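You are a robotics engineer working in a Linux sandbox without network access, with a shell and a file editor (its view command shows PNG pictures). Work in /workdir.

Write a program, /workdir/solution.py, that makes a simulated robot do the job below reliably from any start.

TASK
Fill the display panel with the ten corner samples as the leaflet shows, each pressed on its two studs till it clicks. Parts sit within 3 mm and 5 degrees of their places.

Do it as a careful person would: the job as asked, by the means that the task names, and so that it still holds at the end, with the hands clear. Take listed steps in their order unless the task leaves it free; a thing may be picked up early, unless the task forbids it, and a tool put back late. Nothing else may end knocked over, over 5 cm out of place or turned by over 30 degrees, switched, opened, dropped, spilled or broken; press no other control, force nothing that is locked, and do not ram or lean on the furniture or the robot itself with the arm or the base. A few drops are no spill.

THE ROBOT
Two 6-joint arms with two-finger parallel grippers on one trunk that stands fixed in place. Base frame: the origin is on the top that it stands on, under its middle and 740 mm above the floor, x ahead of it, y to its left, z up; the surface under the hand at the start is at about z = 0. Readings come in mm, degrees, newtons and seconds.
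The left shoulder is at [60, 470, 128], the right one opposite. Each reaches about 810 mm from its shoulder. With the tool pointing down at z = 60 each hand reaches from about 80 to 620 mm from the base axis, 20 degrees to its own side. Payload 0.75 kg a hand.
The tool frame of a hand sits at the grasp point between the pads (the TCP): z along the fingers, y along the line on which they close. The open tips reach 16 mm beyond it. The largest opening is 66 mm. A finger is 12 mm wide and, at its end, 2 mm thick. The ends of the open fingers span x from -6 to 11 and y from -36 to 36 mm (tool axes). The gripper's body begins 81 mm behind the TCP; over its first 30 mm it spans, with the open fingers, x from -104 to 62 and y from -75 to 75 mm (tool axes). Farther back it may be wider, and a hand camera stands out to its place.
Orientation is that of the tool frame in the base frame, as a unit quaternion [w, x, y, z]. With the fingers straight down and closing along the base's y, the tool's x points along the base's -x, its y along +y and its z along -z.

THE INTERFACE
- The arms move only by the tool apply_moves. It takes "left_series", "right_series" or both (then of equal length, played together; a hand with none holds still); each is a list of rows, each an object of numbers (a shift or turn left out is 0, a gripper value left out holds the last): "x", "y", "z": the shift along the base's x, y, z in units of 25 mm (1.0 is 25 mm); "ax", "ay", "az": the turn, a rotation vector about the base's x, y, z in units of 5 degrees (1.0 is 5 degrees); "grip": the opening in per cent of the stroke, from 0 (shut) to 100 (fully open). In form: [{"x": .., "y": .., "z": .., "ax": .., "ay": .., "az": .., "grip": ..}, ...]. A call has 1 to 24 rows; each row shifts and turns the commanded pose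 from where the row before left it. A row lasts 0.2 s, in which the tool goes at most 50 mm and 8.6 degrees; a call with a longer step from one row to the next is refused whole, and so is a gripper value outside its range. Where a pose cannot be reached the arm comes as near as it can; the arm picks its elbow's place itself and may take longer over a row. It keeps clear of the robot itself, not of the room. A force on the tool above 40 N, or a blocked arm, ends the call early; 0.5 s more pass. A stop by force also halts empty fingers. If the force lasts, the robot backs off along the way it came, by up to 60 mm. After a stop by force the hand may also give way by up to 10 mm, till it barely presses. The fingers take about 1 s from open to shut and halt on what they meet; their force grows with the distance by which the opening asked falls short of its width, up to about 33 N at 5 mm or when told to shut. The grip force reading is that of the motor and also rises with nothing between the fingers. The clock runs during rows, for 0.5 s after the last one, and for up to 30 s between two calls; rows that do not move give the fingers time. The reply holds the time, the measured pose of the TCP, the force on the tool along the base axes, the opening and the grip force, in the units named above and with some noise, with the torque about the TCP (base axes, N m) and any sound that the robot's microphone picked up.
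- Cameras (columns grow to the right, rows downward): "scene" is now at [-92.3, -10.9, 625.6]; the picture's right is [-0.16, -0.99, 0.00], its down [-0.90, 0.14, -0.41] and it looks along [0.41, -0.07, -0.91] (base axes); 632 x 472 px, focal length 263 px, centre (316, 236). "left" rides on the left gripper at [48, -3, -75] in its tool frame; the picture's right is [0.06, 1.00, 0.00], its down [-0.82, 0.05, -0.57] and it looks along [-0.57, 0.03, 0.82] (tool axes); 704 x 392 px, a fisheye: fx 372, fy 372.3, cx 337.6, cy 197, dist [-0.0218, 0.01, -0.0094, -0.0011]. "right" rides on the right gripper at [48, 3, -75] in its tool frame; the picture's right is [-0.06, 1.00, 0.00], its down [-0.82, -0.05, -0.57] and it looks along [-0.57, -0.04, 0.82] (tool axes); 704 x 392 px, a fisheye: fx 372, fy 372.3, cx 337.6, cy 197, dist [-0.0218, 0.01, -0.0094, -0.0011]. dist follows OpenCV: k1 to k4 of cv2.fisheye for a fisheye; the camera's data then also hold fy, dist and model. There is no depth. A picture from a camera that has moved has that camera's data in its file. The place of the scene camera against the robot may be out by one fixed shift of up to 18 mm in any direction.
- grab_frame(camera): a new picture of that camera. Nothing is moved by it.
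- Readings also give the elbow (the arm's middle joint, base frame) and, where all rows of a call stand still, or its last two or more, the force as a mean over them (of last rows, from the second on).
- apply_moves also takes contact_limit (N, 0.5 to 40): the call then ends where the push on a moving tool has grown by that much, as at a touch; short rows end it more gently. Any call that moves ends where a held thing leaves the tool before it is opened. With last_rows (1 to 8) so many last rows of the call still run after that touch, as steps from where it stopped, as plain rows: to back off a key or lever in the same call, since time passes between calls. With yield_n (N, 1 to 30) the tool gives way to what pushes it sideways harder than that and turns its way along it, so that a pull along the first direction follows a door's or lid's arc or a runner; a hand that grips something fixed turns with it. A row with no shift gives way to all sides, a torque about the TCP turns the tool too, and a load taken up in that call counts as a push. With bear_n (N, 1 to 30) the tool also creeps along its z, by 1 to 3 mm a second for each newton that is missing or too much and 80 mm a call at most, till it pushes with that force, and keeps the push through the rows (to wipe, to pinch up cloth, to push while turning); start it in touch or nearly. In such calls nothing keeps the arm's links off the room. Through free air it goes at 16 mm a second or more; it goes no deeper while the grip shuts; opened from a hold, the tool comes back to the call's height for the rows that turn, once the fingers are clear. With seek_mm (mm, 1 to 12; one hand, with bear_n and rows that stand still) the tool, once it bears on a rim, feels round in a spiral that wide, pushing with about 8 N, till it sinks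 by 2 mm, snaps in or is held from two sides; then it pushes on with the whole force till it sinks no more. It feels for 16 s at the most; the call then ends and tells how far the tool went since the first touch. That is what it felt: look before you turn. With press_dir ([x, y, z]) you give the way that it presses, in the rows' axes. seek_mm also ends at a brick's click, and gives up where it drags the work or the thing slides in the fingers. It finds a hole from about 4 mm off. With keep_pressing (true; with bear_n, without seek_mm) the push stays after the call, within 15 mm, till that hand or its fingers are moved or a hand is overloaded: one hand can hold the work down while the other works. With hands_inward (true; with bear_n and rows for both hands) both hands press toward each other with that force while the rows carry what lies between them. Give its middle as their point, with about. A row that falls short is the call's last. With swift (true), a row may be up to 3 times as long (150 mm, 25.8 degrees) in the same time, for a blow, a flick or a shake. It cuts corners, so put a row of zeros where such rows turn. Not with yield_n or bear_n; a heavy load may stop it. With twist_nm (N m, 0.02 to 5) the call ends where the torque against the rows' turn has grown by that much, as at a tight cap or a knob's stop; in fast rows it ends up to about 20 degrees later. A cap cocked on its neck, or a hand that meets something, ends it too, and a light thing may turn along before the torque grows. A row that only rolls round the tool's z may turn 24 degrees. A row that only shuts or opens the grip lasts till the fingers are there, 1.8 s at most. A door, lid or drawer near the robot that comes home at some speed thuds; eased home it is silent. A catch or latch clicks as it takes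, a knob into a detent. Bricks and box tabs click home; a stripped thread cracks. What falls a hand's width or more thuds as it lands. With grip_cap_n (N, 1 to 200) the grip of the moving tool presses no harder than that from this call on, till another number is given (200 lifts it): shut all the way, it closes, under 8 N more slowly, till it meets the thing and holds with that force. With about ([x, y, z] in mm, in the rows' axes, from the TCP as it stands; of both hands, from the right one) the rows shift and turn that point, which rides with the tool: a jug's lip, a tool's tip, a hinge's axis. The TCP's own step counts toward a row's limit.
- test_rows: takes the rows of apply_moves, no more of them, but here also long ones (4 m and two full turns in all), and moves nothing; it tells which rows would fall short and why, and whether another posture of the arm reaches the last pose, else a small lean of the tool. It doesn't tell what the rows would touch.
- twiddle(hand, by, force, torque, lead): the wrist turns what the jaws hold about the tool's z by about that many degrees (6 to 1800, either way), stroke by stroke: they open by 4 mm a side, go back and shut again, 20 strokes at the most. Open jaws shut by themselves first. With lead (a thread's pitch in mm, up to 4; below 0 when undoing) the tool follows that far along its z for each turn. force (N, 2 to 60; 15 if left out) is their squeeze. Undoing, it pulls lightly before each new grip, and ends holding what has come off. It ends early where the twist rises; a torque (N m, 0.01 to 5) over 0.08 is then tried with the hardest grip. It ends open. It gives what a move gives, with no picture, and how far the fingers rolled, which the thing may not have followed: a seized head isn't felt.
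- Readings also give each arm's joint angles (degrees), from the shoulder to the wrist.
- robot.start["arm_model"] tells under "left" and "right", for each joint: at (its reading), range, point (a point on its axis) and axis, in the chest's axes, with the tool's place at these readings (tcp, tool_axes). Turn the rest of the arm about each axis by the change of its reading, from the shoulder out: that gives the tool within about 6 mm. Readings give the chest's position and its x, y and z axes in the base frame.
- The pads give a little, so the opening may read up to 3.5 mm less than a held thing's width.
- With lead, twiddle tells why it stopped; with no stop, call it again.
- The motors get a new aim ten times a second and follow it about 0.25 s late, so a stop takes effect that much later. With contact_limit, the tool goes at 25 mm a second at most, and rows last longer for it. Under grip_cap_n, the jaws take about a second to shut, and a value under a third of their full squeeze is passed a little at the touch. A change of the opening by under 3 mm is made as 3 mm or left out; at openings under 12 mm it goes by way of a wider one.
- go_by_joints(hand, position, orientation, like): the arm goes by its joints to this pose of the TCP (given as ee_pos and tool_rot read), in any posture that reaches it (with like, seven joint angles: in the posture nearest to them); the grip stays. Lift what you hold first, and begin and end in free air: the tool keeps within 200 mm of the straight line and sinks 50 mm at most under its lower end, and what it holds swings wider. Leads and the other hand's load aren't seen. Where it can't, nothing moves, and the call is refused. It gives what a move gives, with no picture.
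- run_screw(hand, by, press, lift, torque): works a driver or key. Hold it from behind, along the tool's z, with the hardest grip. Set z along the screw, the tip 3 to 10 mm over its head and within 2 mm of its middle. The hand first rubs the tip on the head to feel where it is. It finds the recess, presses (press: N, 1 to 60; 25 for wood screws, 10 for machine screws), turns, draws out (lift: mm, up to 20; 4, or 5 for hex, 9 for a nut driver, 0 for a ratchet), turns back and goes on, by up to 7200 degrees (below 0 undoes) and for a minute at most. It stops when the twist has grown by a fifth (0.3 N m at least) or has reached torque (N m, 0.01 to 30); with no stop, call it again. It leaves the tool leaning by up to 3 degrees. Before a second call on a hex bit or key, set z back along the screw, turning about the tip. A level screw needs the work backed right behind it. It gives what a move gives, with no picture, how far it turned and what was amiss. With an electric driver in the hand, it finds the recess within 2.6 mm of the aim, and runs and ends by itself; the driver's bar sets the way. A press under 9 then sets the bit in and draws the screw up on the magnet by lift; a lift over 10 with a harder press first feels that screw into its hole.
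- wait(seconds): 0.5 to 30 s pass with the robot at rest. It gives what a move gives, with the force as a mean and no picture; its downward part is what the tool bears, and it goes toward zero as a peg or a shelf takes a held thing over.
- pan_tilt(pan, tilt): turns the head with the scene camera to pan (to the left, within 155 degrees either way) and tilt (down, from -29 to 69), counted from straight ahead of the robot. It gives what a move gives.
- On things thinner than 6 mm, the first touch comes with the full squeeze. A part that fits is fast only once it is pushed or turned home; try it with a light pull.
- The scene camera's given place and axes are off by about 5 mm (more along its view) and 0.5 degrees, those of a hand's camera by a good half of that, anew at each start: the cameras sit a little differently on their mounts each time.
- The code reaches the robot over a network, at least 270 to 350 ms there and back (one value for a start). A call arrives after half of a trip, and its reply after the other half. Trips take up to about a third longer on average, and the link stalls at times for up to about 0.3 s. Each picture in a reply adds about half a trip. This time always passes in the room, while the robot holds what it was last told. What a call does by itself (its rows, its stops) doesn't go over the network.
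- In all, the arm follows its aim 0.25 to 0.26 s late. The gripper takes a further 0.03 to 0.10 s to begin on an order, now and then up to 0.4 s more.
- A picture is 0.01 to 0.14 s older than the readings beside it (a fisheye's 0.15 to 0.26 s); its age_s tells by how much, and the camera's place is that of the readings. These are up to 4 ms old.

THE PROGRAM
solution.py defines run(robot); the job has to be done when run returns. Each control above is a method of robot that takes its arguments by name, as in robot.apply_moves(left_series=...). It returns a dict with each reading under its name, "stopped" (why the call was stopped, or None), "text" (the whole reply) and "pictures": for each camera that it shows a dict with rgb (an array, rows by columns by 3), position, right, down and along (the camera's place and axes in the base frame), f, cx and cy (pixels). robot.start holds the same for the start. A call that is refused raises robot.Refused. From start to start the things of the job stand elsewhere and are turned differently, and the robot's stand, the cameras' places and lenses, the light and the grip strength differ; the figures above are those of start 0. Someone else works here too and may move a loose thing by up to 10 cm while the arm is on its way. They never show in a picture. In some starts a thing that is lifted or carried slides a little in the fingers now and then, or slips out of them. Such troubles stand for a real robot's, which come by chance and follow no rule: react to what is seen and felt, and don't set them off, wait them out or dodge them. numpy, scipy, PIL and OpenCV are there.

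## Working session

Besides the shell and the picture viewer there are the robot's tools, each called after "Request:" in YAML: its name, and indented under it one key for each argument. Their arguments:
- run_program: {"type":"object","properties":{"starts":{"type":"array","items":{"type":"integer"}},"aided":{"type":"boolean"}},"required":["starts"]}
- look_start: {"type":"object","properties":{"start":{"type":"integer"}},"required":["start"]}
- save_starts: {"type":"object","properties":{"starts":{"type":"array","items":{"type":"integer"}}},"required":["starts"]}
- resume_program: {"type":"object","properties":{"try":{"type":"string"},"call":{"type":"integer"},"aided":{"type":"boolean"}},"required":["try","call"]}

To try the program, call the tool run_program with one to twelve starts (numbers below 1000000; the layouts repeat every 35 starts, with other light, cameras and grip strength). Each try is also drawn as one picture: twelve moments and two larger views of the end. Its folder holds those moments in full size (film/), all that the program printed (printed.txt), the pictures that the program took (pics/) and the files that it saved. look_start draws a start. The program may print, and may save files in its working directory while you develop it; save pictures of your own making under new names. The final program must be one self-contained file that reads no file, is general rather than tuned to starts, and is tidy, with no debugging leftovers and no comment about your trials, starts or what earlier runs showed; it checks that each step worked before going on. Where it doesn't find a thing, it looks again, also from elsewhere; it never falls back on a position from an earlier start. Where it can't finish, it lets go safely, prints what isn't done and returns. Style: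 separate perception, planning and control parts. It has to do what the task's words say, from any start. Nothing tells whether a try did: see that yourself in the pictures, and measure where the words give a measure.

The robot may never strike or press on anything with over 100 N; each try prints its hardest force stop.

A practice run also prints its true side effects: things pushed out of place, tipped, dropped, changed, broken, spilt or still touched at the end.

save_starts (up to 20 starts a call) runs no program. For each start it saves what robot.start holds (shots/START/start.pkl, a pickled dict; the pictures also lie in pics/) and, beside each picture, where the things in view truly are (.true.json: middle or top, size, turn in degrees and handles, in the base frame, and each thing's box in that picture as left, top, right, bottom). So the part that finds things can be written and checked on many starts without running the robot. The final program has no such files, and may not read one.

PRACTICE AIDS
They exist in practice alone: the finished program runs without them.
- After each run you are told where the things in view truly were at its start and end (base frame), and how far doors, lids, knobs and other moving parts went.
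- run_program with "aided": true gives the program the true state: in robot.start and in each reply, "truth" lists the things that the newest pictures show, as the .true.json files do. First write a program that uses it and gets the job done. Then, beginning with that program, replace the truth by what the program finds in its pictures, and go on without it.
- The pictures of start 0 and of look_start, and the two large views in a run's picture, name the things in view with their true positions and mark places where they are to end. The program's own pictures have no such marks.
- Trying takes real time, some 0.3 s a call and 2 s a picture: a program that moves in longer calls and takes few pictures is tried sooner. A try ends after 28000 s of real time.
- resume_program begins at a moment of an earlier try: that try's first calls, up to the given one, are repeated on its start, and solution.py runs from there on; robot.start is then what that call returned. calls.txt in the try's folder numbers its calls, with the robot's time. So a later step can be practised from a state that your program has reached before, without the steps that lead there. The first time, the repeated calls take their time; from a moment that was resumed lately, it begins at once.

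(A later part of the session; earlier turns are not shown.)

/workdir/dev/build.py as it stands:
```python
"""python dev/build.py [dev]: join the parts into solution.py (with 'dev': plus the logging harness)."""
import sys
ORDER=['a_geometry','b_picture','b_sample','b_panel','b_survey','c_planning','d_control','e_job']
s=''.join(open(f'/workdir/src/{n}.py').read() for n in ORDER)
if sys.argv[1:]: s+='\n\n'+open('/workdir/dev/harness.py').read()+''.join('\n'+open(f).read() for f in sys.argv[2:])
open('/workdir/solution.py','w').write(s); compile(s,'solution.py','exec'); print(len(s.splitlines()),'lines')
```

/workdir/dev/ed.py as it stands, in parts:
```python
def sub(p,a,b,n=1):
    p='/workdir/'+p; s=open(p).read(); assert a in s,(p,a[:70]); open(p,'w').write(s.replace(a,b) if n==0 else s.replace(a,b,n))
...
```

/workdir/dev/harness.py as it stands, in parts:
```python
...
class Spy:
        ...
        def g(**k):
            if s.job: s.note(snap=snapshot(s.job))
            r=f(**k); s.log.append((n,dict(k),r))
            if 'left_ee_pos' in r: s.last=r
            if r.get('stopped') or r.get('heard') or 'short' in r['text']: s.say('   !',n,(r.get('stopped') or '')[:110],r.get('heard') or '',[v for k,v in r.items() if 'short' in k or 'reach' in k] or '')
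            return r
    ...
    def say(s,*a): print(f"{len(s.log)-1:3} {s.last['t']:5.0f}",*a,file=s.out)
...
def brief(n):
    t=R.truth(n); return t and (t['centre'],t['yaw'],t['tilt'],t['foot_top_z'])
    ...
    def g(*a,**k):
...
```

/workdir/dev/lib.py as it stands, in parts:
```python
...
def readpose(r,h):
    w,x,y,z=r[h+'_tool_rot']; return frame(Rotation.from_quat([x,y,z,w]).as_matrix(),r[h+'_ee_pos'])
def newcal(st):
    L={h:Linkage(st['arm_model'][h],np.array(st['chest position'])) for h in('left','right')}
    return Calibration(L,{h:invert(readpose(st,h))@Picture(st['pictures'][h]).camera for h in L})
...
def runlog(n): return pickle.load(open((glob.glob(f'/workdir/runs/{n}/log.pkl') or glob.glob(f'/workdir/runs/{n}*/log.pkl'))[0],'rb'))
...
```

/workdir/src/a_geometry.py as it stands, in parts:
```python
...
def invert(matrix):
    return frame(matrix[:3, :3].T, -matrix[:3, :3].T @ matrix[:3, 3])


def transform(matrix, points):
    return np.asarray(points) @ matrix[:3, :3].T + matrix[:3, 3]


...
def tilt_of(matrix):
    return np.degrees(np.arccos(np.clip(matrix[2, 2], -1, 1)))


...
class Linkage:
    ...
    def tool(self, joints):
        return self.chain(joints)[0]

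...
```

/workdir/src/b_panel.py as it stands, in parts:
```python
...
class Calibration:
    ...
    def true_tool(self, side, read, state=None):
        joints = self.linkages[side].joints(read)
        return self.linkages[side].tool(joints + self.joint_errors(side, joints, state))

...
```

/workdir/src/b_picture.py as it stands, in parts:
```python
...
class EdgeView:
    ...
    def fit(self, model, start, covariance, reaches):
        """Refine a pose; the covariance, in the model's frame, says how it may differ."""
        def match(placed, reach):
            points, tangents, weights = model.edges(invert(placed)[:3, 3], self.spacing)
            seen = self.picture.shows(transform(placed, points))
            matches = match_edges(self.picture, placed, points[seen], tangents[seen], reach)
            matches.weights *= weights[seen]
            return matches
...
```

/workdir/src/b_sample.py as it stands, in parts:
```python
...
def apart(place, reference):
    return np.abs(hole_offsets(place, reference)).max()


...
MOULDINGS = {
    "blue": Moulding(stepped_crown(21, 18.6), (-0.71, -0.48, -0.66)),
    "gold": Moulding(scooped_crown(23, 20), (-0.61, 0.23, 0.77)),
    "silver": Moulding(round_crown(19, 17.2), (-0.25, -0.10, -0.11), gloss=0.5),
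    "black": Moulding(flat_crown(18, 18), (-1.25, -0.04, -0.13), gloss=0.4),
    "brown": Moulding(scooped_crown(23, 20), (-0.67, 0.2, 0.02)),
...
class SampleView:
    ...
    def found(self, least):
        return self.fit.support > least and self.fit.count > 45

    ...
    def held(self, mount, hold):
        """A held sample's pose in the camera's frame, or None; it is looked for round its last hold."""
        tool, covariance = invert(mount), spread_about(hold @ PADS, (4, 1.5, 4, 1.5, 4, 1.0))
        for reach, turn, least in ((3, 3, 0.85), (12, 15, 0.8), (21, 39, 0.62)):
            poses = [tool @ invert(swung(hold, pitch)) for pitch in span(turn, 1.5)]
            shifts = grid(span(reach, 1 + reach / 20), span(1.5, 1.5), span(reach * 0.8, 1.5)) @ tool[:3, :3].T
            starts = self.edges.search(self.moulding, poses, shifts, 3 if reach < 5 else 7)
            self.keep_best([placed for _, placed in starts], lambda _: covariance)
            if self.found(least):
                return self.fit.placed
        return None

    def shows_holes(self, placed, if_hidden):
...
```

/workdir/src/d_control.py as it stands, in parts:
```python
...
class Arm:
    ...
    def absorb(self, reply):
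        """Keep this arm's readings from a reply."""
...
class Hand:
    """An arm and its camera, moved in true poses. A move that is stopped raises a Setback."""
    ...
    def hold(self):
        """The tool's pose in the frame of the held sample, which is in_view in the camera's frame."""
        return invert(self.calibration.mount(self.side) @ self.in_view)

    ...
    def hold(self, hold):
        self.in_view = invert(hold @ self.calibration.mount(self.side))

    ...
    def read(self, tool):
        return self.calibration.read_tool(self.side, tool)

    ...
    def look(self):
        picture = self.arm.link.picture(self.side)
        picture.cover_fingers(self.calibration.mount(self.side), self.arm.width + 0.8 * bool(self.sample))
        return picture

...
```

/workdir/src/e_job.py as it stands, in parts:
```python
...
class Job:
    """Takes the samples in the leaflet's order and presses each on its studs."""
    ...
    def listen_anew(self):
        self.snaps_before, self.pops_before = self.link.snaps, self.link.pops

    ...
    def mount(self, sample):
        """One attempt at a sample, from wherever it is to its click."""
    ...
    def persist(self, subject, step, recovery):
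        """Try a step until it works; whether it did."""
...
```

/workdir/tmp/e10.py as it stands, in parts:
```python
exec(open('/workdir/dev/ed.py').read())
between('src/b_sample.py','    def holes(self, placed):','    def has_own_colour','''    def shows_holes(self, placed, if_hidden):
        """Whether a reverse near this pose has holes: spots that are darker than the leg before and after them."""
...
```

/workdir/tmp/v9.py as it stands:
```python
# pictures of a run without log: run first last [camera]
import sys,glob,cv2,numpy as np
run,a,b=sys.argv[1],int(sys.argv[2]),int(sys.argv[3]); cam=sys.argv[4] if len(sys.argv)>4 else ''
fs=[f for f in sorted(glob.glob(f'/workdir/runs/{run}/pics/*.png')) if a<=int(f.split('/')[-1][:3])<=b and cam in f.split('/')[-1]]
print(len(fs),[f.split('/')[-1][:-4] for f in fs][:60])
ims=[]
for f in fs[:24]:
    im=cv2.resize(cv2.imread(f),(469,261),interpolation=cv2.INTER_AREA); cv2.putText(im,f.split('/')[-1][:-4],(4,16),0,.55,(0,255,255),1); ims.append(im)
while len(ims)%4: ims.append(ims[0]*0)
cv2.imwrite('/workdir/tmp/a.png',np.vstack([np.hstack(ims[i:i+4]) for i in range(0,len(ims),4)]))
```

```bash
cd /workdir && cat src/b_picture.py; ls runs | sed 's/_start.*//' | uniq -c | tr '\n' ' '; ls runs/*/log.pkl | wc -l; df -h . | tail -1
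```

```text
# ======================================================================
# Perception: pictures and model fitting
# ======================================================================

class Picture:
    """A camera's picture with its lens model and its read pose."""

    # A finger's outline as the hand's camera sees it, in the tool's frame, with y counted from its pad.
    FINGER = np.array([(8, 0, 16.6), (-1.5, 0, 16.3), (-25, 6, -45), (-30, 7, -60), (-30, 120, -60),
                       (20, 120, -36), (20, 22, -35), (18.5, 22, -33)])

    def __init__(self, data):
        self.rgb = np.ascontiguousarray(data["rgb"], np.uint8)
        self.focal = np.array([data["f"], data.get("fy", data["f"])], np.float32)
        self.centre = np.array([data["cx"], data["cy"]], np.float32)
        self.fisheye = np.array(data["dist"], np.float32) if data.get("model") == "fisheye" else None
        left, _, right = np.linalg.svd(np.array([data["right"], data["down"], data["along"]]).T)
        self.camera = frame(left @ right, data["position"])
        self.smooth = cv2.GaussianBlur(self.rgb.astype(np.float32), (0, 0), 0.7) + 10
        self.tone = np.log(self.smooth)
        self.clear = np.ones(self.rgb.shape[:2], np.float32)

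    def project(self, points):
        """The pixels of points given in the camera's frame."""
        across, depth = points[..., :2], points[..., 2:]
        if self.fisheye is None:
            return across / np.maximum(depth, 1) * self.focal + self.centre
        radius = np.hypot(across[..., :1], across[..., 1:]) + 1e-6
        angle = np.minimum(np.arctan2(radius, depth), 1.3)
        k, square = self.fisheye, angle * angle
        bent = angle * (1 + square * (k[0] + square * (k[1] + square * (k[2] + square * k[3]))))
        return across * (bent / radius) * self.focal + self.centre

    def cover(self, outline, margin):
        """Mark what lies within an outline (points in the camera's frame) as hidden."""
        pixels = self.project(np.linspace(outline, np.roll(outline, -1, 0), 8, axis=1).reshape(-1, 3))
        pixels = np.round(pixels).astype(np.int32)
        cv2.fillPoly(self.clear, [pixels], 0)
        cv2.polylines(self.clear, [pixels], True, 0, 2 * margin + 1)

    def cover_fingers(self, mount, opening):
        for side in (1, -1):
            self.cover(transform(invert(mount), (self.FINGER + (0, opening / 2, 0)) * (1, side, 1)), 4)
        self.clear[cv2.dilate((cv2.medianBlur(self.rgb, 5).max(2) < 3).astype(np.uint8), np.ones((9, 9))) > 0] = 0

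    def without(self, samples):
        """This picture with samples, each a moulding and its pose in the camera's frame, marked as hidden."""
        rest = copy(self)
        rest.clear = self.clear.copy()
        for moulding, placed in samples:
            for piece in np.round(self.project(transform(placed, moulding.pieces))).astype(np.int32):
                cv2.fillConvexPoly(rest.clear, cv2.convexHull(piece), 0)
        return rest

    def colours(self, points):
        """The colours at points in the camera's frame: brightness, red over green and green over blue."""
        return look_up(self.tone, self.project(points)) @ np.float32([[1 / 3, 1, 0], [1 / 3, -1, 1], [1 / 3, 0, -1]])

    def shows(self, points):
        return look_up(self.clear, self.project(points)) > 0.99


def look_up(image, pixels):
    """An image's values at these pixels; zero outside it."""
    flat = np.asarray(pixels, np.float32).reshape(-1, 2)
    width = 4096
    padded = np.full((len(flat) // width + 1, width, 2), -9, np.float32)
    padded.reshape(-1, 2)[:len(flat)] = flat
    values = cv2.remap(image, padded, None, cv2.INTER_LINEAR)
    return values.reshape(-1, *image.shape[2:])[:len(flat)].reshape(pixels.shape[:-1] + image.shape[2:])


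@dataclass
class Matches:
    """Model points, the pixels where they were seen, and the directions in which that counts."""
    points: np.ndarray
    pixels: np.ndarray
    normals: np.ndarray
    weights: np.ndarray

    def __add__(self, other):
        return Matches(*(np.concatenate([a, b]) for a, b in zip(vars(self).values(), vars(other).values())))

    def errors(self, picture, placed):
        return ((picture.project(transform(placed, self.points)) - self.pixels) * self.normals).sum(1)


@dataclass
class Fit:
    """A thing's pose in a camera's frame, how well it is known, and which of its model's points were found."""
    placed: np.ndarray
    information: np.ndarray
    points: np.ndarray
    agreed: np.ndarray

    @property
    def count(self):
        return int(self.agreed.sum())

    @property
    def support(self):
        return self.count / max(len(self.agreed), 1)


def cross_sections(picture, image, placed, points, tangents, reach):
    """Cut an image across model lines; each cut is a mean over a short piece of its line."""
    pixels = picture.project(transform(placed, points))
    along = picture.project(transform(placed, points + tangents)) - pixels
    normals = unit(along)[:, ::-1] * (-1, 1)
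    offsets = span(reach, 0.5)
    cuts = pixels[:, None] + normals[:, None] * offsets[:, None]
    values = np.mean([look_up(image, cuts + share * along[:, None]) for share in (-1, -0.5, 0, 0.5, 1)], 0)
    return pixels, normals, offsets, values


def nearest_peaks(response, offsets, least):
    """For each cut, the offset and height of the peak that is strong and near its middle."""
    before, here, after = response[:, :-2], response[:, 1:-1], response[:, 2:]
    nearness = np.exp(-(offsets[1:-1] / offsets[-1]) ** 2 * 1.5)
    merit = np.where((here >= before) & (here > after), here / (here + 2 * least) * nearness, 0)
    best = np.arange(len(response)), merit.argmax(1)
    a, b, c = before[best], here[best], after[best]
    offset = offsets[1:-1][best[1]] + 0.25 * (a - c) / np.minimum(a - 2 * b + c, -1e-9)
    found = (merit[best] > 0) & (b > least)
    return np.where(found, offset, 0), np.where(found, b, 0)


def contrast(steps):
    """The size of steps in tone; a change of colour counts for more than one of brightness."""
    grey = steps.mean(-1)
    return np.sqrt(grey ** 2 + 3 * ((steps - grey[..., None]) ** 2).sum(-1))


def match_edges(picture, placed, points, tangents, reach, least=0.012):
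    """Match model edges with steps of brightness or colour."""
    pixels, normals, offsets, cuts = cross_sections(picture, picture.smooth, placed, points, tangents, reach + 1)
    steps = (cuts[:, 2:] - cuts[:, :-2]) / (cuts.mean(1, keepdims=True) + 1)
    offset, height = nearest_peaks(contrast(steps), offsets[1:-1], least)
    return Matches(points, pixels + normals * offset[:, None], normals, height / (height + 2 * least))


def fit_pose(picture, match, start, expected, covariance, reaches, noise=0.5):
    """Refine a pose against a picture, near an expected pose, matching within ever smaller reaches."""
    placed, prior = start, np.linalg.inv(covariance)
    for reach in reaches:
        matches = match(placed, reach)
        scale = max(reach / 4, 0.6)
        for _ in range(3):
            errors = matches.errors(picture, placed)
            slopes = jacobian(lambda step: matches.errors(picture, placed @ step_pose(step)), np.zeros(6))
            weights = matches.weights / (1 + (errors / scale) ** 2) ** 2 / max(noise, scale / 2) ** 2
            information = slopes.T @ (slopes * weights[:, None])
            pull = slopes.T @ (weights * errors) + prior @ step_of(invert(expected) @ placed)
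            placed = placed @ step_pose(-np.linalg.solve(information + prior, pull))
    agreed = (matches.weights > 0) & (np.abs(matches.errors(picture, placed)) < 1.0)
    return Fit(placed, information, matches.points, agreed)


class EdgeView:
    """Finds things in one picture by the edges of their models. Poses are in the camera's frame."""

    DIRECTIONS = 12

    def __init__(self, picture, spacing, shrink, blur):
        self.picture, self.spacing, self.shrink = picture, spacing, shrink
        right, down = (cv2.Sobel(picture.tone, -1, *order, scale=1 / 8) for order in ((1, 0), (0, 1)))
        xx, yy, both = (self.shrunk(contrast(slope) ** 2) for slope in (right, down, right + down))
        angles = np.arange(self.DIRECTIONS, dtype=np.float32)[:, None, None] * np.float32(np.pi / self.DIRECTIONS)
        cos, sin = np.cos(angles), np.sin(angles)
        steps = np.sqrt(np.maximum(xx * cos ** 2 + yy * sin ** 2 + (both - xx - yy) * cos * sin, 0))
        steps = np.maximum(steps - 1.5 * np.roll(steps, self.DIRECTIONS // 2, 0), 0)
        steps = steps / (steps + 0.03) * self.shrunk(picture.clear)
        self.steps = np.vstack([cv2.GaussianBlur(layer, (0, 0), blur / shrink) for layer in steps])

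    def shrunk(self, image):
        return cv2.resize(image, None, fx=1 / self.shrink, fy=1 / self.shrink, interpolation=cv2.INTER_AREA)

    def scores(self, model, placed, shifts):
        """How well a model's edges fit at a pose that is moved by each of these shifts."""
        points, tangents, weights = model.edges(invert(placed)[:3, 3], 2.5 * self.spacing)
        points, tangents = transform(placed, points), tangents @ placed[:3, :3].T
        along = self.picture.project(points + tangents) - self.picture.project(points)
        layers = np.round(np.arctan2(along[:, 0], -along[:, 1]) / np.pi * self.DIRECTIONS) % self.DIRECTIONS
        pixels = self.picture.project((points + shifts[:, None]).astype(np.float32))
        clear = look_up(self.picture.clear, pixels) * weights
        pixels = (pixels + 0.5) / self.shrink - 0.5
        pixels[..., 1] += layers * (len(self.steps) // self.DIRECTIONS)
        return (look_up(self.steps, pixels) * clear).sum(1) / (clear.sum(1) + 0.25 * weights.sum())

    def search(self, model, poses, shifts, count=1):
        """The best few of these poses, each moved by the shift that suits it best, with their scores."""
        found = []
        for placed in poses:
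            scores = self.scores(model, placed, shifts)
            found.append((scores.max(), shifted(placed, shifts[scores.argmax()])))
        return sorted(found, key=lambda pair: -pair[0])[:count]

    def fit(self, model, start, covariance, reaches):
        """Refine a pose; the covariance, in the model's frame, says how it may differ."""
        def match(placed, reach):
            points, tangents, weights = model.edges(invert(placed)[:3, 3], self.spacing)
            seen = self.picture.shows(transform(placed, points))
            matches = match_edges(self.picture, placed, points[seen], tangents[seen], reach)
            matches.weights *= weights[seen]
            return matches
        return fit_pose(self.picture, match, start, start, covariance, reaches)


class Slab:
    """The rectangular top of a board with a rim, round the origin of its frame."""

    def __init__(self, half, rim):
        self.rectangles = [half, half - rim]

    def edges(self, eye, spacing):
        edges = []
        for (x, y), side in product(self.rectangles, (1, -1)):
            edges += [(side * x, t, 0, 0, spacing / 3, 0) for t in span(y - 3 * spacing, 3 * spacing)]
            edges += [(t, side * y, 0, spacing / 3, 0, 0) for t in span(x - 3 * spacing, 3 * spacing)]
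        return np.array(edges)[:, :3], np.array(edges)[:, 3:], np.ones(len(edges))


class Fingertips:
    """The outline of both fingers' ends as the hand's camera sees it, in the tool's frame."""

    LINES = np.array([[(12, 9, 0), (9.4, 3, 14)],
                      [(7.5, 0.3, 17.2), (0, 0.3, 17.2)],
                      [(-2.5, 0.5, 14), (-7.6, 1.9, 0)]])

    def __init__(self, opening):
        self.lines = np.vstack([(self.LINES + (0, opening / 2, 0)) * (1, side, 1) for side in (1, -1)])

    def edges(self, eye, spacing):
        starts, ends = self.lines.transpose(1, 0, 2)
        points = np.linspace(starts, ends, 8, axis=1).reshape(-1, 3)
        return points, np.repeat((ends - starts) / 20, 8, axis=0), np.ones(len(points))
      1 002       1 004       1 005       1 006       1 007       1 008       1 009       1 010       1 011       1 012       1 013       1 014       1 015       1 016       1 017       1 020       2 021       4 022       8 023      12 024       1 025      12 026       6 027       6 028      12 029      12 030      12 031       2 032       2 033      12 034      12 035       2 036       1 037 99
/dev/vda        252G   17G   65G  20% /
```

```bash
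cd /workdir && grep -H "  held" runs/0{29,30,31,32,33,34,36,37}_*/trace.txt 2>/dev/null | python3 -c "
import sys,re
rows=[]
for l in sys.stdin:
    m=re.match(r'runs/(\S+)/trace.txt:\s*(\d+)\s+(\d+)\s+held (\w+) (\S+) (\d+) slid \[(.*)\]',l)
    d=[float(x) for x in m.group(7).split()]
    rows.append((m.group(1),int(m.group(2)),m.group(4),float(m.group(5)),int(m.group(6)),d))
print(len(rows))
for r in rows:
    d=r[5]
    if r[2]=='False' or abs(d[4])>6 or max(abs(d[0]),abs(d[2]))>6: print(*r)
"
```

```text
143
029_start1 49 True 0.92 270 [-2.7, -1.5, 3.3, -0.2, 6.5, 0.8]
029_start12 388 True 0.98 172 [-1.4, 0.0, 12.5, 0.4, 27.1, 1.0]
029_start12 410 True 0.74 89 [3.1, -0.7, 7.0, -0.7, -22.1, 0.2]
029_start12 415 True 0.99 117 [5.3, 0.1, -7.0, 0.1, -6.6, 0.9]
029_start12 423 True 0.99 133 [0.9, -0.6, -6.2, -0.2, -0.1, -0.1]
029_start2 169 True 0.73 105 [1.7, 2.0, 8.4, 0.6, -8.7, -0.8]
030_start12 230 True 0.67 88 [-1.5, -0.3, 5.4, 0.4, -9.9, -0.5]
030_start14 238 True 0.8 90 [2.5, -0.5, 5.9, -3.5, -12.3, -0.6]
030_start24 106 True 0.96 152 [2.0, 0.4, -15.6, -1.3, -1.7, 0.3]
030_start4 194 True 0.97 261 [1.4, -0.8, 3.4, 2.6, -7.3, 0.0]
030_start4 397 True 0.85 226 [3.4, 0.6, -9.5, -2.1, -1.2, -0.8]
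032_start1020 33 True 0.82 241 [0.4, -0.9, 6.2, -3.1, -7.7, -0.5]
033_start3 174 False 0.56 84 [-3.4, 2.2, 9.6, -0.0, 37.8, -0.5]
033_start3 250 True 0.85 115 [-0.9, -0.4, 6.5, -3.1, -6.8, -0.1]
033_start3 363 True 0.69 69 [-9.5, 1.7, -3.1, -0.2, 11.1, 0.3]
033_start3 558 True 1.0 124 [-0.6, 0.1, 4.1, 0.6, -6.8, 0.2]
033_start8 231 True 0.94 167 [1.3, 0.0, 0.0, 0.5, -6.8, 0.1]
033_start8 404 True 0.81 69 [-17.9, 1.9, -0.3, 0.6, 15.8, -0.5]
034_start0 81 True 0.93 165 [1.3, -0.1, 7.6, -1.2, -0.0, -0.2]
034_start17 227 True 0.97 126 [2.8, 0.1, -7.4, -0.0, 6.2, 0.3]
034_start2 88 True 0.92 111 [4.6, -0.4, 2.2, -2.0, -7.1, 0.2]
034_start9 129 True 0.95 153 [-0.8, -0.3, -0.6, 1.7, -6.5, 1.2]
037_start1029 157 True 0.79 74 [-26.5, 0.2, -14.8, 1.4, 39.3, 0.1]
037_start1029 161 True 0.63 59 [16.4, -1.4, 13.1, -0.2, 3.8, -0.5]
037_start1029 166 True 0.7 79 [-8.1, -1.5, 14.2, 1.0, -1.5, 0.4]
037_start1029 168 True 0.88 99 [-5.7, 1.1, 13.3, 1.2, 2.2, -0.2]
037_start1029 298 True 1.0 118 [3.4, -0.1, 1.9, -4.2, -18.7, -0.0]
037_start1029 316 False 0.7 35 [16.3, -1.1, 14.5, 0.4, -35.7, -1.8]
```

```bash
cd /workdir && sed -n 150,162p runs/037_start1029/calls.txt | cut -c1-200; ls dev; cat dev/swing.py; cat dev/short.py; cat dev/ed.py
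```

```text
150 295.5 s apply_moves
151 295.8 s grab_frame
152 298.1 s apply_moves
153 299.5 s apply_moves
154 300.9 s apply_moves
155 301.2 s grab_frame
156 304.8 s apply_moves
157 305.1 s grab_frame
158 309.3 s apply_moves
159 310.5 s apply_moves
160 311.7 s apply_moves
161 312.0 s grab_frame
162 314.5 s apply_moves
__pycache__
build.py
drop.py
ed.py
flip.py
geo.py
harness.py
kfit.py
kin.py
lib.py
mix.py
panelfit.py
sag.py
short.py
swing.py
x1.py
xlib.py
# practice only: shakes a lightly held sample before its carry, so that it swings in the fingers
_done=set(); _carry=Job.carry
def carry_swing(j,hand,place,hold):
    s=hand.sample
    if s.name in _done or apart(place,j.seat_of(s))>5 or s.name not in SWING_NAMES: return _carry(j,hand,place,hold)
    _done.add(s.name); hand.rise(45); key=hand.side+'_series'
    for amp in (0,.8,1.8,3,4.5):
        rows=[{'grip':0},{},{},{}]+([{'z':amp},{},{'z':-amp},{}]*2 if amp else [])
        j.link.call('apply_moves',**{key:rows},grip_cap_n=1,**({'swift':True} if amp>1.9 else {})); hand.look(); t=brief(s.name)
        R.say('  SHAKEN',s.name,amp,t,hand.arm.width)
        if not hand.grips or (t and t[2]>45): break
    j.link.call('apply_moves',**{key:[{'grip':0},{},{}]},grip_cap_n=200)
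    _carry(j,hand,place,hold)
Job.carry=carry_swing
SWING_NAMES=['blue','gold','silver','black']
_holds=holds
def holds(m): return [(h,c-3*bool(h[:2,0].sum()>0)) for h,c in _holds(m)]
wrap(Hand,'lay_down',lambda r,h,g:(h.look(),R.say('  LAID',[(x.name,brief(x.name)) for x in R.job.samples if not x.seated][0])))
# practice only: stops early
Job.ATTEMPTS=4
_do=Job.do
def _mount(j,s,_m=Job.mount):
    if s.name=='red': raise SystemError('enough')
    return _m(j,s)
Job.mount=_mount
_run2=run
def run(robot):
    with suppress(SystemError): _run2(robot)
def sub(p,a,b,n=1):
    p='/workdir/'+p; s=open(p).read(); assert a in s,(p,a[:70]); open(p,'w').write(s.replace(a,b) if n==0 else s.replace(a,b,n))
def between(p,a,b,new):
    p='/workdir/'+p; s=open(p).read(); i=s.index(a); j=s.index(b,i) if b else len(s); open(p,'w').write(s[:i]+new+s[j:])
```

```bash
cd /workdir && python - <<'E'
import sys; sys.path.insert(0,'dev')
from ed import *
sub('src/b_sample.py','''        """A held sample's pose in the camera's frame, or None; it is looked for round its last hold."""
''','''        """A held sample's pose in the camera's frame, or None; the farther from its last hold, the better it must fit."""
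''')
sub('src/b_sample.py','''            if self.found(least):
                return self.fit.placed
        return None
''','''            moved = apart(self.fit.placed, tool @ invert(hold))
            if self.found(max(least, np.interp(moved, (10, 25), (0.62, 0.9)))):
                return self.fit.placed
        return None
''')
E
cat > dev/resume.py <<'E'
# practice only: goes on from a logged state
def run(robot):
    global R
    src,n,stop=eval(open('/workdir/tmp/resume.txt').read())
    L=pickle.load(open(f'/workdir/runs/{src}/log.pkl','rb')); now=robot.start
    R=Spy(robot); R.start=L[0][2]
    j=Job(R); s=L[n][1]['snap']; c=j.calibration
    r=robot.wait(seconds=0.5)
    for a in j.link.arms.values(): a.absorb(r)
    c.state=s['state'].copy(); c.covariance=s['cov'].copy(); c.last_joints=dict(s['last']); j.planner.board=s['board']; j.head_error=s['head_error']
    for a,(p,q) in zip(j.samples,s['samples']): a.place,a.seated=p,q
    for k,(name,view,white,cmd,step,bias,parked) in s['hands'].items():
        h=j.hands[k]; h.in_view,h.white,h.parked=view,white,parked; h.arm.command,h.arm.in_step,h.arm.bias=cmd,step,bias
        if name: h.sample=next(x for x in j.samples if x.name==name); h.sample.held=True
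    try:
        for sample in j.samples:
            if sample.name==stop: break
            if not sample.seated:
                j.listen_anew()
                if not j.persist(sample.name,partial(j.mount,sample),partial(j.recover,sample)): break
    except Exception: R.say(traceback.format_exc()); raise
    finally: pickle.dump(R.log,open('log.pkl','wb'))
_lay=Hand.lay_down
def lay(h,g):
    n=h.sample.name; h.look(); R.say('  BEFORE LAY',brief(n),'tool',h.tool[:3,3],round(180-tilt_of(h.tool)),'goal',g[:3,3]); k=len(R.log)
    _lay(h,g); R.say('  forces',[np.round(x[2][h.side+'_contact_force']).tolist() for x in R.log[k:] if h.side+'_contact_force' in x[2]]); h.look(); R.say('  LAID',brief(n))
Hand.lay_down=lay
E
echo "('037_start1029',156,'red')" > tmp/resume.txt; python dev/build.py dev dev/resume.py
```

```text
2344 lines
```

Request:
resume_program:
  try: "037_start1029"
  call: 156
  aided: true

```text
start 1029: the program ran to its end; ended at 431 s after 48 calls; force stops 1, the hardest at 40 N; side effects: none; picture: runs/038_start1029/film.png
truly, at the start (base frame, mm): gold corner sample middle [423.0, 365.0, 19.0], turned 2.0 degrees; black corner sample middle [464.0, 210.0, 18.0], turned -89.0 degrees; red corner sample middle [358.0, -240.0, 18.0], turned -77.0 degrees; white corner sample middle [358.0, 210.0, 18.0], turned -91.0 degrees; green corner sample middle [254.0, -240.0, 18.0], turned -92.0 degrees; blue corner sample middle [308.0, -430.0, 19.0], turned 95.0 degrees; silver corner sample middle [482.0, -406.0, 18.0], turned 3.0 degrees; brown corner sample middle [252.0, 210.0, 19.0], turned -94.0 degrees; pink corner sample middle [205.0, 403.0, 18.0], turned -21.0 degrees; orange corner sample middle [463.0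, -240.0, 18.0], turned -76.0 degrees; display panel middle [357.0, -15.0, 20.0], turned -90.0 degrees; sample job board middle [357.0, -15.0, 5.0], turned -90.0 degrees; leaflet middle [647.0, -1.0, 133.0], turned -90.0 degrees
truly, at the end (base frame, mm): gold corner sample middle [449.0, 50.0, 35.0], turned -90.0 degrees; black corner sample middle [401.0, 50.0, 34.0], turned -90.0 degrees; red corner sample middle [358.0, -240.0, 18.0], turned -77.0 degrees; white corner sample middle [358.0, 210.0, 18.0], turned -91.0 degrees; green corner sample middle [254.0, -240.0, 18.0], turned -92.0 degrees; blue corner sample middle [450.0, -78.0, 35.0], turned -90.0 degrees; silver corner sample middle [401.0, -78.0, 34.0], turned -90.0 degrees; brown corner sample middle [349.0, -78.0, 35.0], turned -90.0 degrees; pink corner sample middle [205.0, 403.0, 18.0], turned -21.0 degrees; orange corner sample middle [463.0, -240.0, 18.0], turned -76.0 degrees; display panel middle [357.0, -14.0, 20.0], turned -90.0 degrees; sample job board middle [357.0, -15.0, 5.0], turned -90.0 degrees; leaflet middle [647.0, -1.0, 133.0], turned -90.0 degrees
brown: it isn't seen in the fingers.
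```

```bash
cd /workdir && cut -c1-260 runs/038_start1029/trace.txt; python tmp/v9.py 038_start1029 0 999
```

```text
  2   308   held False 0.81 63 slid [-27.   -1.1 -14.    1.7  39.4  -0.6]
  2   308 SETBACK in sight_holes it isn't seen in the fingers
  7   320   BEFORE LAY ([283.0, 205.0, 35.0], -147.0, 111, [-27.0, 97.0]) tool [306.8 201.7  83.7] 49 goal [272.2 227.4  26.3]
  9   324    ! apply_moves stopped in row 5 (left hand): the force on the tool passed its limit at 40 N (the readings are from after the   
 13   330   forces [[5.0, 1.0, 27.0], [2.0, -2.0, 3.0], [0.0, 0.0, 2.0], [1.0, 1.0, 17.0], [6.0, -0.0, 13.0], [0.0, -0.0, -3.0]]
 14   330   LAID ([264.0, 217.0, 34.0], -125.0, 90, [-29.0, 97.0])
 14   330   put down
 15   330 == brown left at [300.9 198.8  19.  152.8   0. ] hold [40.9 11.5 22.3] lean 10 flipped False 
 18   339   lying brown False 0.48 121 moved [26.8 -5.1  8.5 -1.2 13.8  4.9] z,tilt [17.5 13.8] ([278.0, 219.0, 34.0], -95.0, 90, [-29.0, 97.0])
 18   339   tumbled brown False 0.48 82 at [268.9 220.8  23.9 159.4  24.9] ([278.0, 219.0, 34.0], -95.0, 90, [-29.0, 97.0])
 18   339   lying brown False 0.53 103 moved [30.4 -2.6  8.8  1.  14.6  6.5] z,tilt [17.8 14.7] ([278.0, 219.0, 34.0], -95.0, 90, [-29.0, 97.0])
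 18   339   tumbled brown False 0.6 104 at [265.7 220.4  19.7 160.8  23.3] ([278.0, 219.0, 34.0], -95.0, 90, [-29.0, 97.0])
 18   339   evidence brown -inf
 20   352   lying brown False 0.44 108 moved [32.9 -2.7  7.5 -0.5 13.1  6.2] z,tilt [16.5 13.1] ([278.0, 219.0, 34.0], -95.0, 90, [-29.0, 97.0])
 20   352   tumbled brown False 0.53 151 at [266.1 220.3  20.3 159.7  26.5] ([278.0, 219.0, 34.0], -95.0, 90, [-29.0, 97.0])
 20   352   lying brown False 0.48 100 moved [43.1 -1.7  3.5 -0.4 11.8  6.6] z,tilt [12.5 11.8] ([278.0, 219.0, 34.0], -95.0, 90, [-29.0, 97.0])
 20   352   tumbled brown False 0.55 130 at [267.  220.7  22.2 160.2  24. ] ([278.0, 219.0, 34.0], -95.0, 90, [-29.0, 97.0])
 20   352   evidence brown -inf
 20   352   anywhere [260.2 216.7  17.8 175.    2.7]
 20   352   lying brown True 0.55 151 moved [-0.1 -0.   0.2  0.1 -0.1  0. ] z,tilt [8.  2.8] ([278.0, 219.0, 34.0], -95.0, 90, [-29.0, 97.0])
 20   352   tumbled brown True 0.58 160 at [260.  217.2  17.3 175.8   3.8] ([278.0, 219.0, 34.0], -95.0, 90, [-29.0, 97.0])
 20   352   lying brown True 0.57 141 moved [-0.3  0.1 -0.7  0.1  4.   0. ] z,tilt [7.1 1.4] ([278.0, 219.0, 34.0], -95.0, 90, [-29.0, 97.0])
 20   352   tumbled brown True 0.57 141 at [260.4 216.6  17.1 174.9   1.4] ([278.0, 219.0, 34.0], -95.0, 90, [-29.0, 97.0])
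 20   352   evidence brown 17.9
 20   352   HOLES False 0.56
 21   352 == brown left at [260.4 216.6  17.1 174.9   1.4] hold [44.9 11.5 22.3] lean 10 flipped True 
 24   392   lying brown True 0.99 239 moved [18.9  2.8  4.1 -0.2 -1.   2.7] z,tilt [10.7  0.5] ([244.0, 219.0, 19.0], -47.0, 0, [9.0, 29.0])
 24   392   lying brown True 0.9 146 moved [18.6  2.9  2.8  0.4 -2.7  2.6] z,tilt [9.5 1.4] ([244.0, 219.0, 19.0], -47.0, 0, [9.0, 29.0])
 24   392   tumbled brown True 0.91 149 at [241.6 215.3  19.6 177.6   2.2] ([244.0, 219.0, 19.0], -47.0, 0, [9.0, 29.0])
 24   392   HOLES False 0.91
 30   406   took gap [42.9 11.7  4.8] w 22.3
 32   410   holes [ 0.3 -0.7 37.6  0.3 -0.8 38. ] (341, 0.93) F [-3.6  7.4 -1.1]
 34   413   holes [-0.1 -0.5  9.3 -0.1 -0.5  9.3] (276, 0.87) F [ 1.4 -1.5  1.2]
 39   420   holes [ 0.4 -0.1  1.2  0.4 -0.1  1.3] (240, 0.87) F [ 0.7 -2.7  8.2]
 43   426    ! apply_moves  snap 
 43   426   press left in grip True [ 1.8 -2.2 22.6] w 22.3
 47   431   done brown [355.5 -16.7   0. ] ([349.0, -78.0, 35.0], -90.0, 0, [25.0, 45.0]) ([357.0, -14.0, 20.0], -90.0, 0, [9.0, 31.0]) real 241
13 ['190_left', '194_scene', '196_left', '203_left', '208_left', '210_left', '215_left', '217_left', '222_left', '224_left', '226_left', '231_left', '240_left']
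```

View /workdir/tmp/a.png

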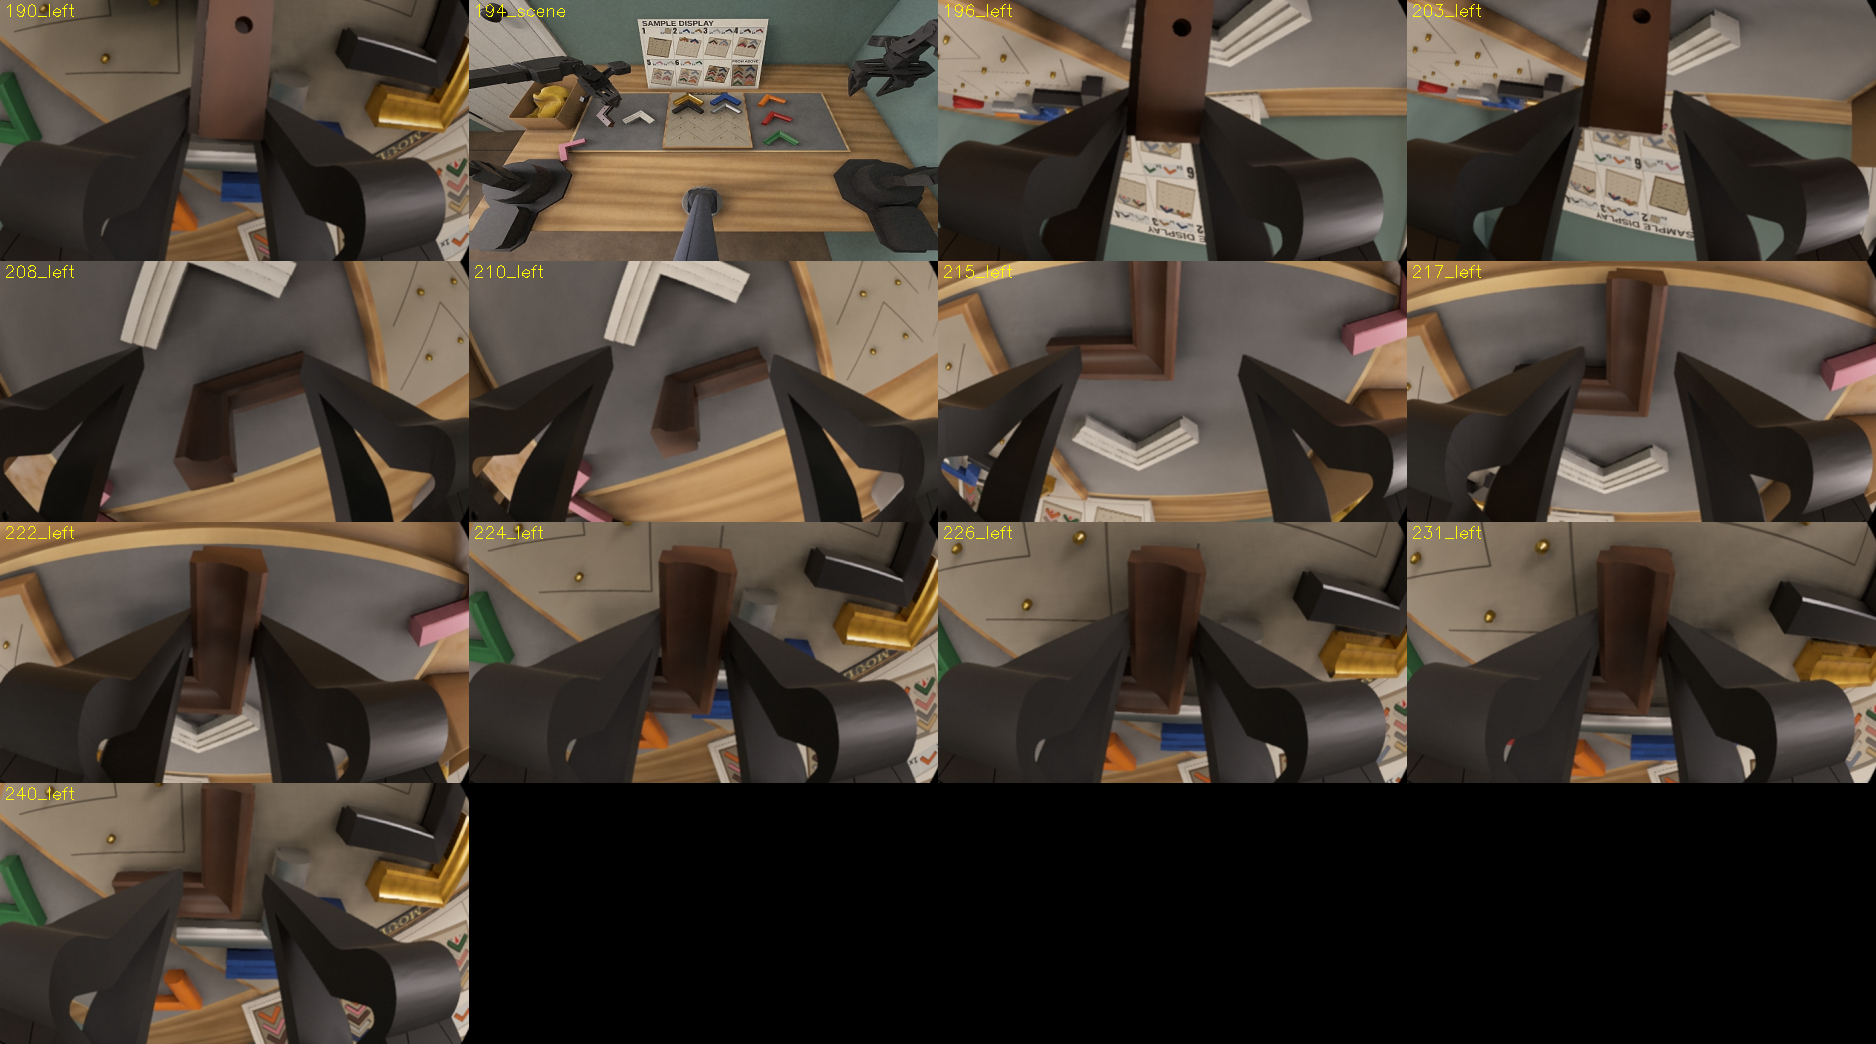

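```bash
cd /workdir && cat > tmp/h1.py <<'E'
exec(open('dev/lib.py').read())
L=runlog('038_start1029')
for i in range(0,16):
    n,k,r=L[i]
    t=[t for t in r.get('truth',[]) if t['name'].startswith('brown')]
    s=k.get('snap')
    line=''
    if s and 'left_ee_pos' in r:
        c=newcal(L[0][2]); c.state=s['state']; T=c.true_tool('left',readpose(r,'left')); line=f"tool {T[:3,3]} z {T[:3,2]} x {T[:3,0]} F {r['left_contact_force']} w {r['left_width']}"
        if s['hands']['left'][0]:
            P=T@c.mount('left')@s['hands']['left'][1]; line+=f"\n     assumed corner {P[:3,3]} mid {transform(P,MOULDINGS['brown'].middle)} z {P[:3,2]} x {P[:3,0]} y {P[:3,1]}"
    print(i,n,line); 
    if t and i in(2,5,7,14): print('    ',t[0])
E
python tmp/h1.py; python - <<'E'
import cv2,glob,numpy as np
d='/workdir/runs/038_start1029/pics/'
a=cv2.imread(d+'190_left.png'); b=cv2.imread(d+'194_scene.png')[130:290,100:330]; b=cv2.resize(b,(563,392),interpolation=cv2.INTER_CUBIC)
c=cv2.imread(glob.glob('/workdir/runs/037_start1029/pics/183_left.png')[0])
cv2.imwrite('/workdir/tmp/a.png',np.hstack([c,a,b]))
E
```

```text
Traceback (most recent call last):
  File "/workdir/tmp/h1.py", line 9, in <module>
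    c=newcal(L[0][2]); c.state=s['state']; T=c.true_tool('left',readpose(r,'left')); line=f"tool {T[:3,3]} z {T[:3,2]} x {T[:3,0]} F {r['left_contact_force']} w {r['left_width']}"
  File "<string>", line 13, in newcal
KeyError: 'left'
```

View /workdir/tmp/a.png

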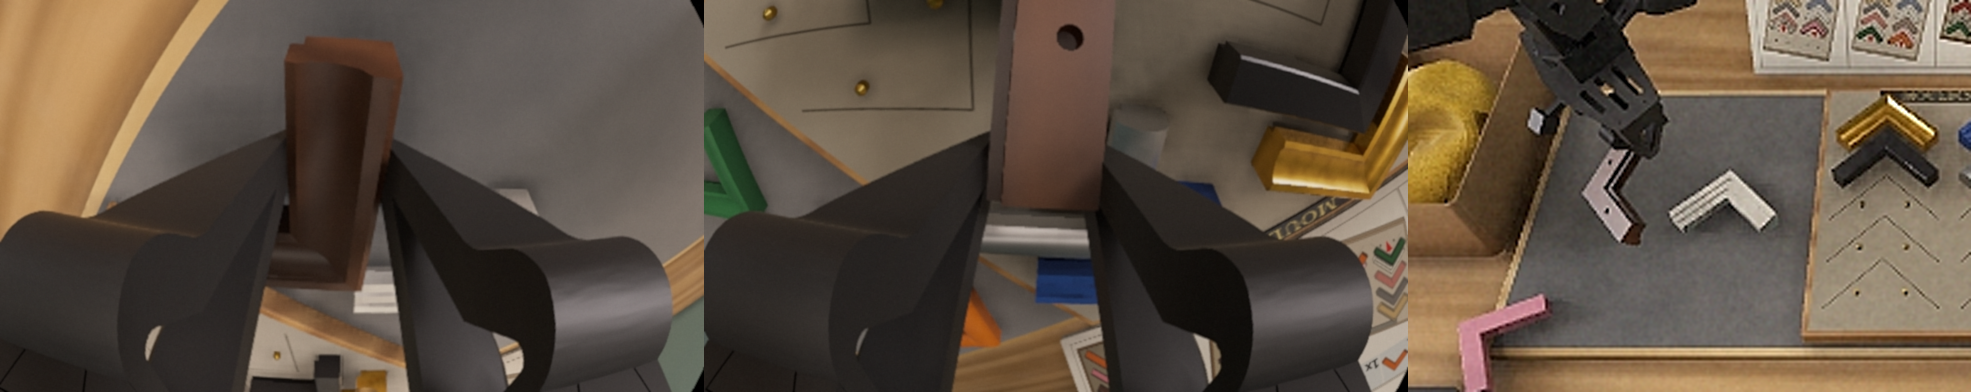

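```bash
cd /workdir && sed -i "s/c=newcal(L\[0\]\[2\])/c=newcal(S0)/; s/^L=runlog('038_start1029')/L=runlog('038_start1029'); S0=runlog('037_start1029')[0][2]/" tmp/h1.py && python tmp/h1.py
```

```text
0 start tool [341.2  -57.    83.23] z [ 0.13 -0.13 -0.98] x [-0.69  0.7  -0.18] F [-1.0, 2.2, 1.1] w 20.9
     assumed corner [381.85 -81.32  63.2 ] mid [344.07 -81.18  72.94] z [-0.01  0.01  1.  ] x [-0.71  0.71 -0.01] y [-0.71 -0.71 -0.  ]
1 apply_moves tool [343.49 -55.12  78.92] z [ 0.12 -0.12 -0.99] x [-0.7   0.69 -0.17] F [-3.1, 7.9, -1.6] w 20.9
     assumed corner [384.1  -78.99  58.26] mid [346.4  -79.16  68.32] z [ 0.   -0.01  1.  ] x [-0.71  0.7   0.01] y [-0.7  -0.71 -0.  ]
2 grab_frame 
     {'name': 'brown corner sample', 'centre': [306.0, -31.0, 53.0], 'size': [107.0, 70.0, 20.0], 'yaw': -178.0, 'tilt': 145, 'foot_top_z': [11.0, 96.0]}
3 apply_moves tool [357.9  261.19 120.18] z [ 0.12 -0.12 -0.99] x [-0.7   0.7  -0.17] F [2.9, -3.0, -0.7] w 20.9
     assumed corner [360.91 274.57  65.94] mid [348.44 249.38  93.  ] z [ 0.71 -0.71  0.04] x [-0.02  0.03  1.  ] y [-0.71 -0.71  0.  ]
4 pan_tilt tool [357.7  261.39 120.08] z [ 0.12 -0.12 -0.99] x [-0.7   0.7  -0.17] F [2.9, -2.6, -1.3] w 20.9
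     assumed corner [360.71 274.77  65.84] mid [348.24 249.58  92.9 ] z [ 0.71 -0.71  0.04] x [-0.02  0.03  1.  ] y [-0.71 -0.71  0.  ]
5 grab_frame 
     {'name': 'brown corner sample', 'centre': [318.0, 286.0, 93.0], 'size': [107.0, 70.0, 20.0], 'yaw': -178.0, 'tilt': 145, 'foot_top_z': [50.0, 135.0]}
6 apply_moves tool [306.81 201.66  83.74] z [ 0.65 -0.39 -0.65] x [-0.56  0.34 -0.76] F [1.4, -1.2, 9.8] w 20.6
     assumed corner [357.12 184.83  67.44] mid [320.33 175.92  76.92] z [-0.02  0.01  1.  ] x [-0.86  0.52 -0.02] y [-0.52 -0.86 -0.  ]
7 grab_frame 
     {'name': 'brown corner sample', 'centre': [283.0, 205.0, 35.0], 'size': [107.0, 70.0, 20.0], 'yaw': -147.0, 'tilt': 111, 'foot_top_z': [-27.0, 97.0]}
8 apply_moves tool [283.72 219.6   55.81] z [ 0.68 -0.4  -0.61] x [-0.54  0.29 -0.79] F [4.7, 0.7, 26.8] w 19.7
     assumed corner [335.03 203.57  41.99] mid [298.19 194.    50.59] z [-0.05  0.05  1.  ] x [-0.87  0.49 -0.07] y [-0.49 -0.87  0.02]
9 apply_moves tool [282.43 220.14  46.26] z [ 0.68 -0.4  -0.62] x [-0.55  0.28 -0.78] F [1.7, -2.2, 2.6] w 19.7
     assumed corner [333.72 204.5   31.95] mid [297.06 194.65  40.98] z [-0.04  0.06  1.  ] x [-0.87  0.48 -0.06] y [-0.49 -0.87  0.03]
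10 go_by_joints tool [282.43 220.24  46.26] z [ 0.67 -0.4  -0.62] x [-0.56  0.28 -0.78] F [0.3, 0.4, 2.5] w 19.7
     assumed corner [333.7  204.69  31.8 ] mid [297.09 194.77  40.94] z [-0.04  0.06  1.  ] x [-0.87  0.48 -0.06] y [-0.48 -0.87  0.03]
11 apply_moves tool [282.44 220.44  46.17] z [ 0.67 -0.4  -0.62] x [-0.56  0.27 -0.78] F [1.1, 0.7, 16.6] w 19.7
     assumed corner [333.73 204.91  31.73] mid [297.15 194.97  40.96] z [-0.04  0.06  1.  ] x [-0.88  0.48 -0.06] y [-0.48 -0.88  0.03]
12 apply_moves tool [285.56 223.98  45.16] z [ 0.68 -0.39 -0.62] x [-0.57  0.25 -0.78] F [6.5, -0.3, 12.6] w 29.6
13 apply_moves tool [283.29 224.15  84.89] z [ 0.68 -0.39 -0.63] x [-0.58  0.25 -0.78] F [0.3, -0.3, -2.6] w 33.6
14 grab_frame 
     {'name': 'brown corner sample', 'centre': [264.0, 217.0, 34.0], 'size': [107.0, 70.0, 20.0], 'yaw': -125.0, 'tilt': 90, 'foot_top_z': [-29.0, 97.0]}
15 test_rows 
```

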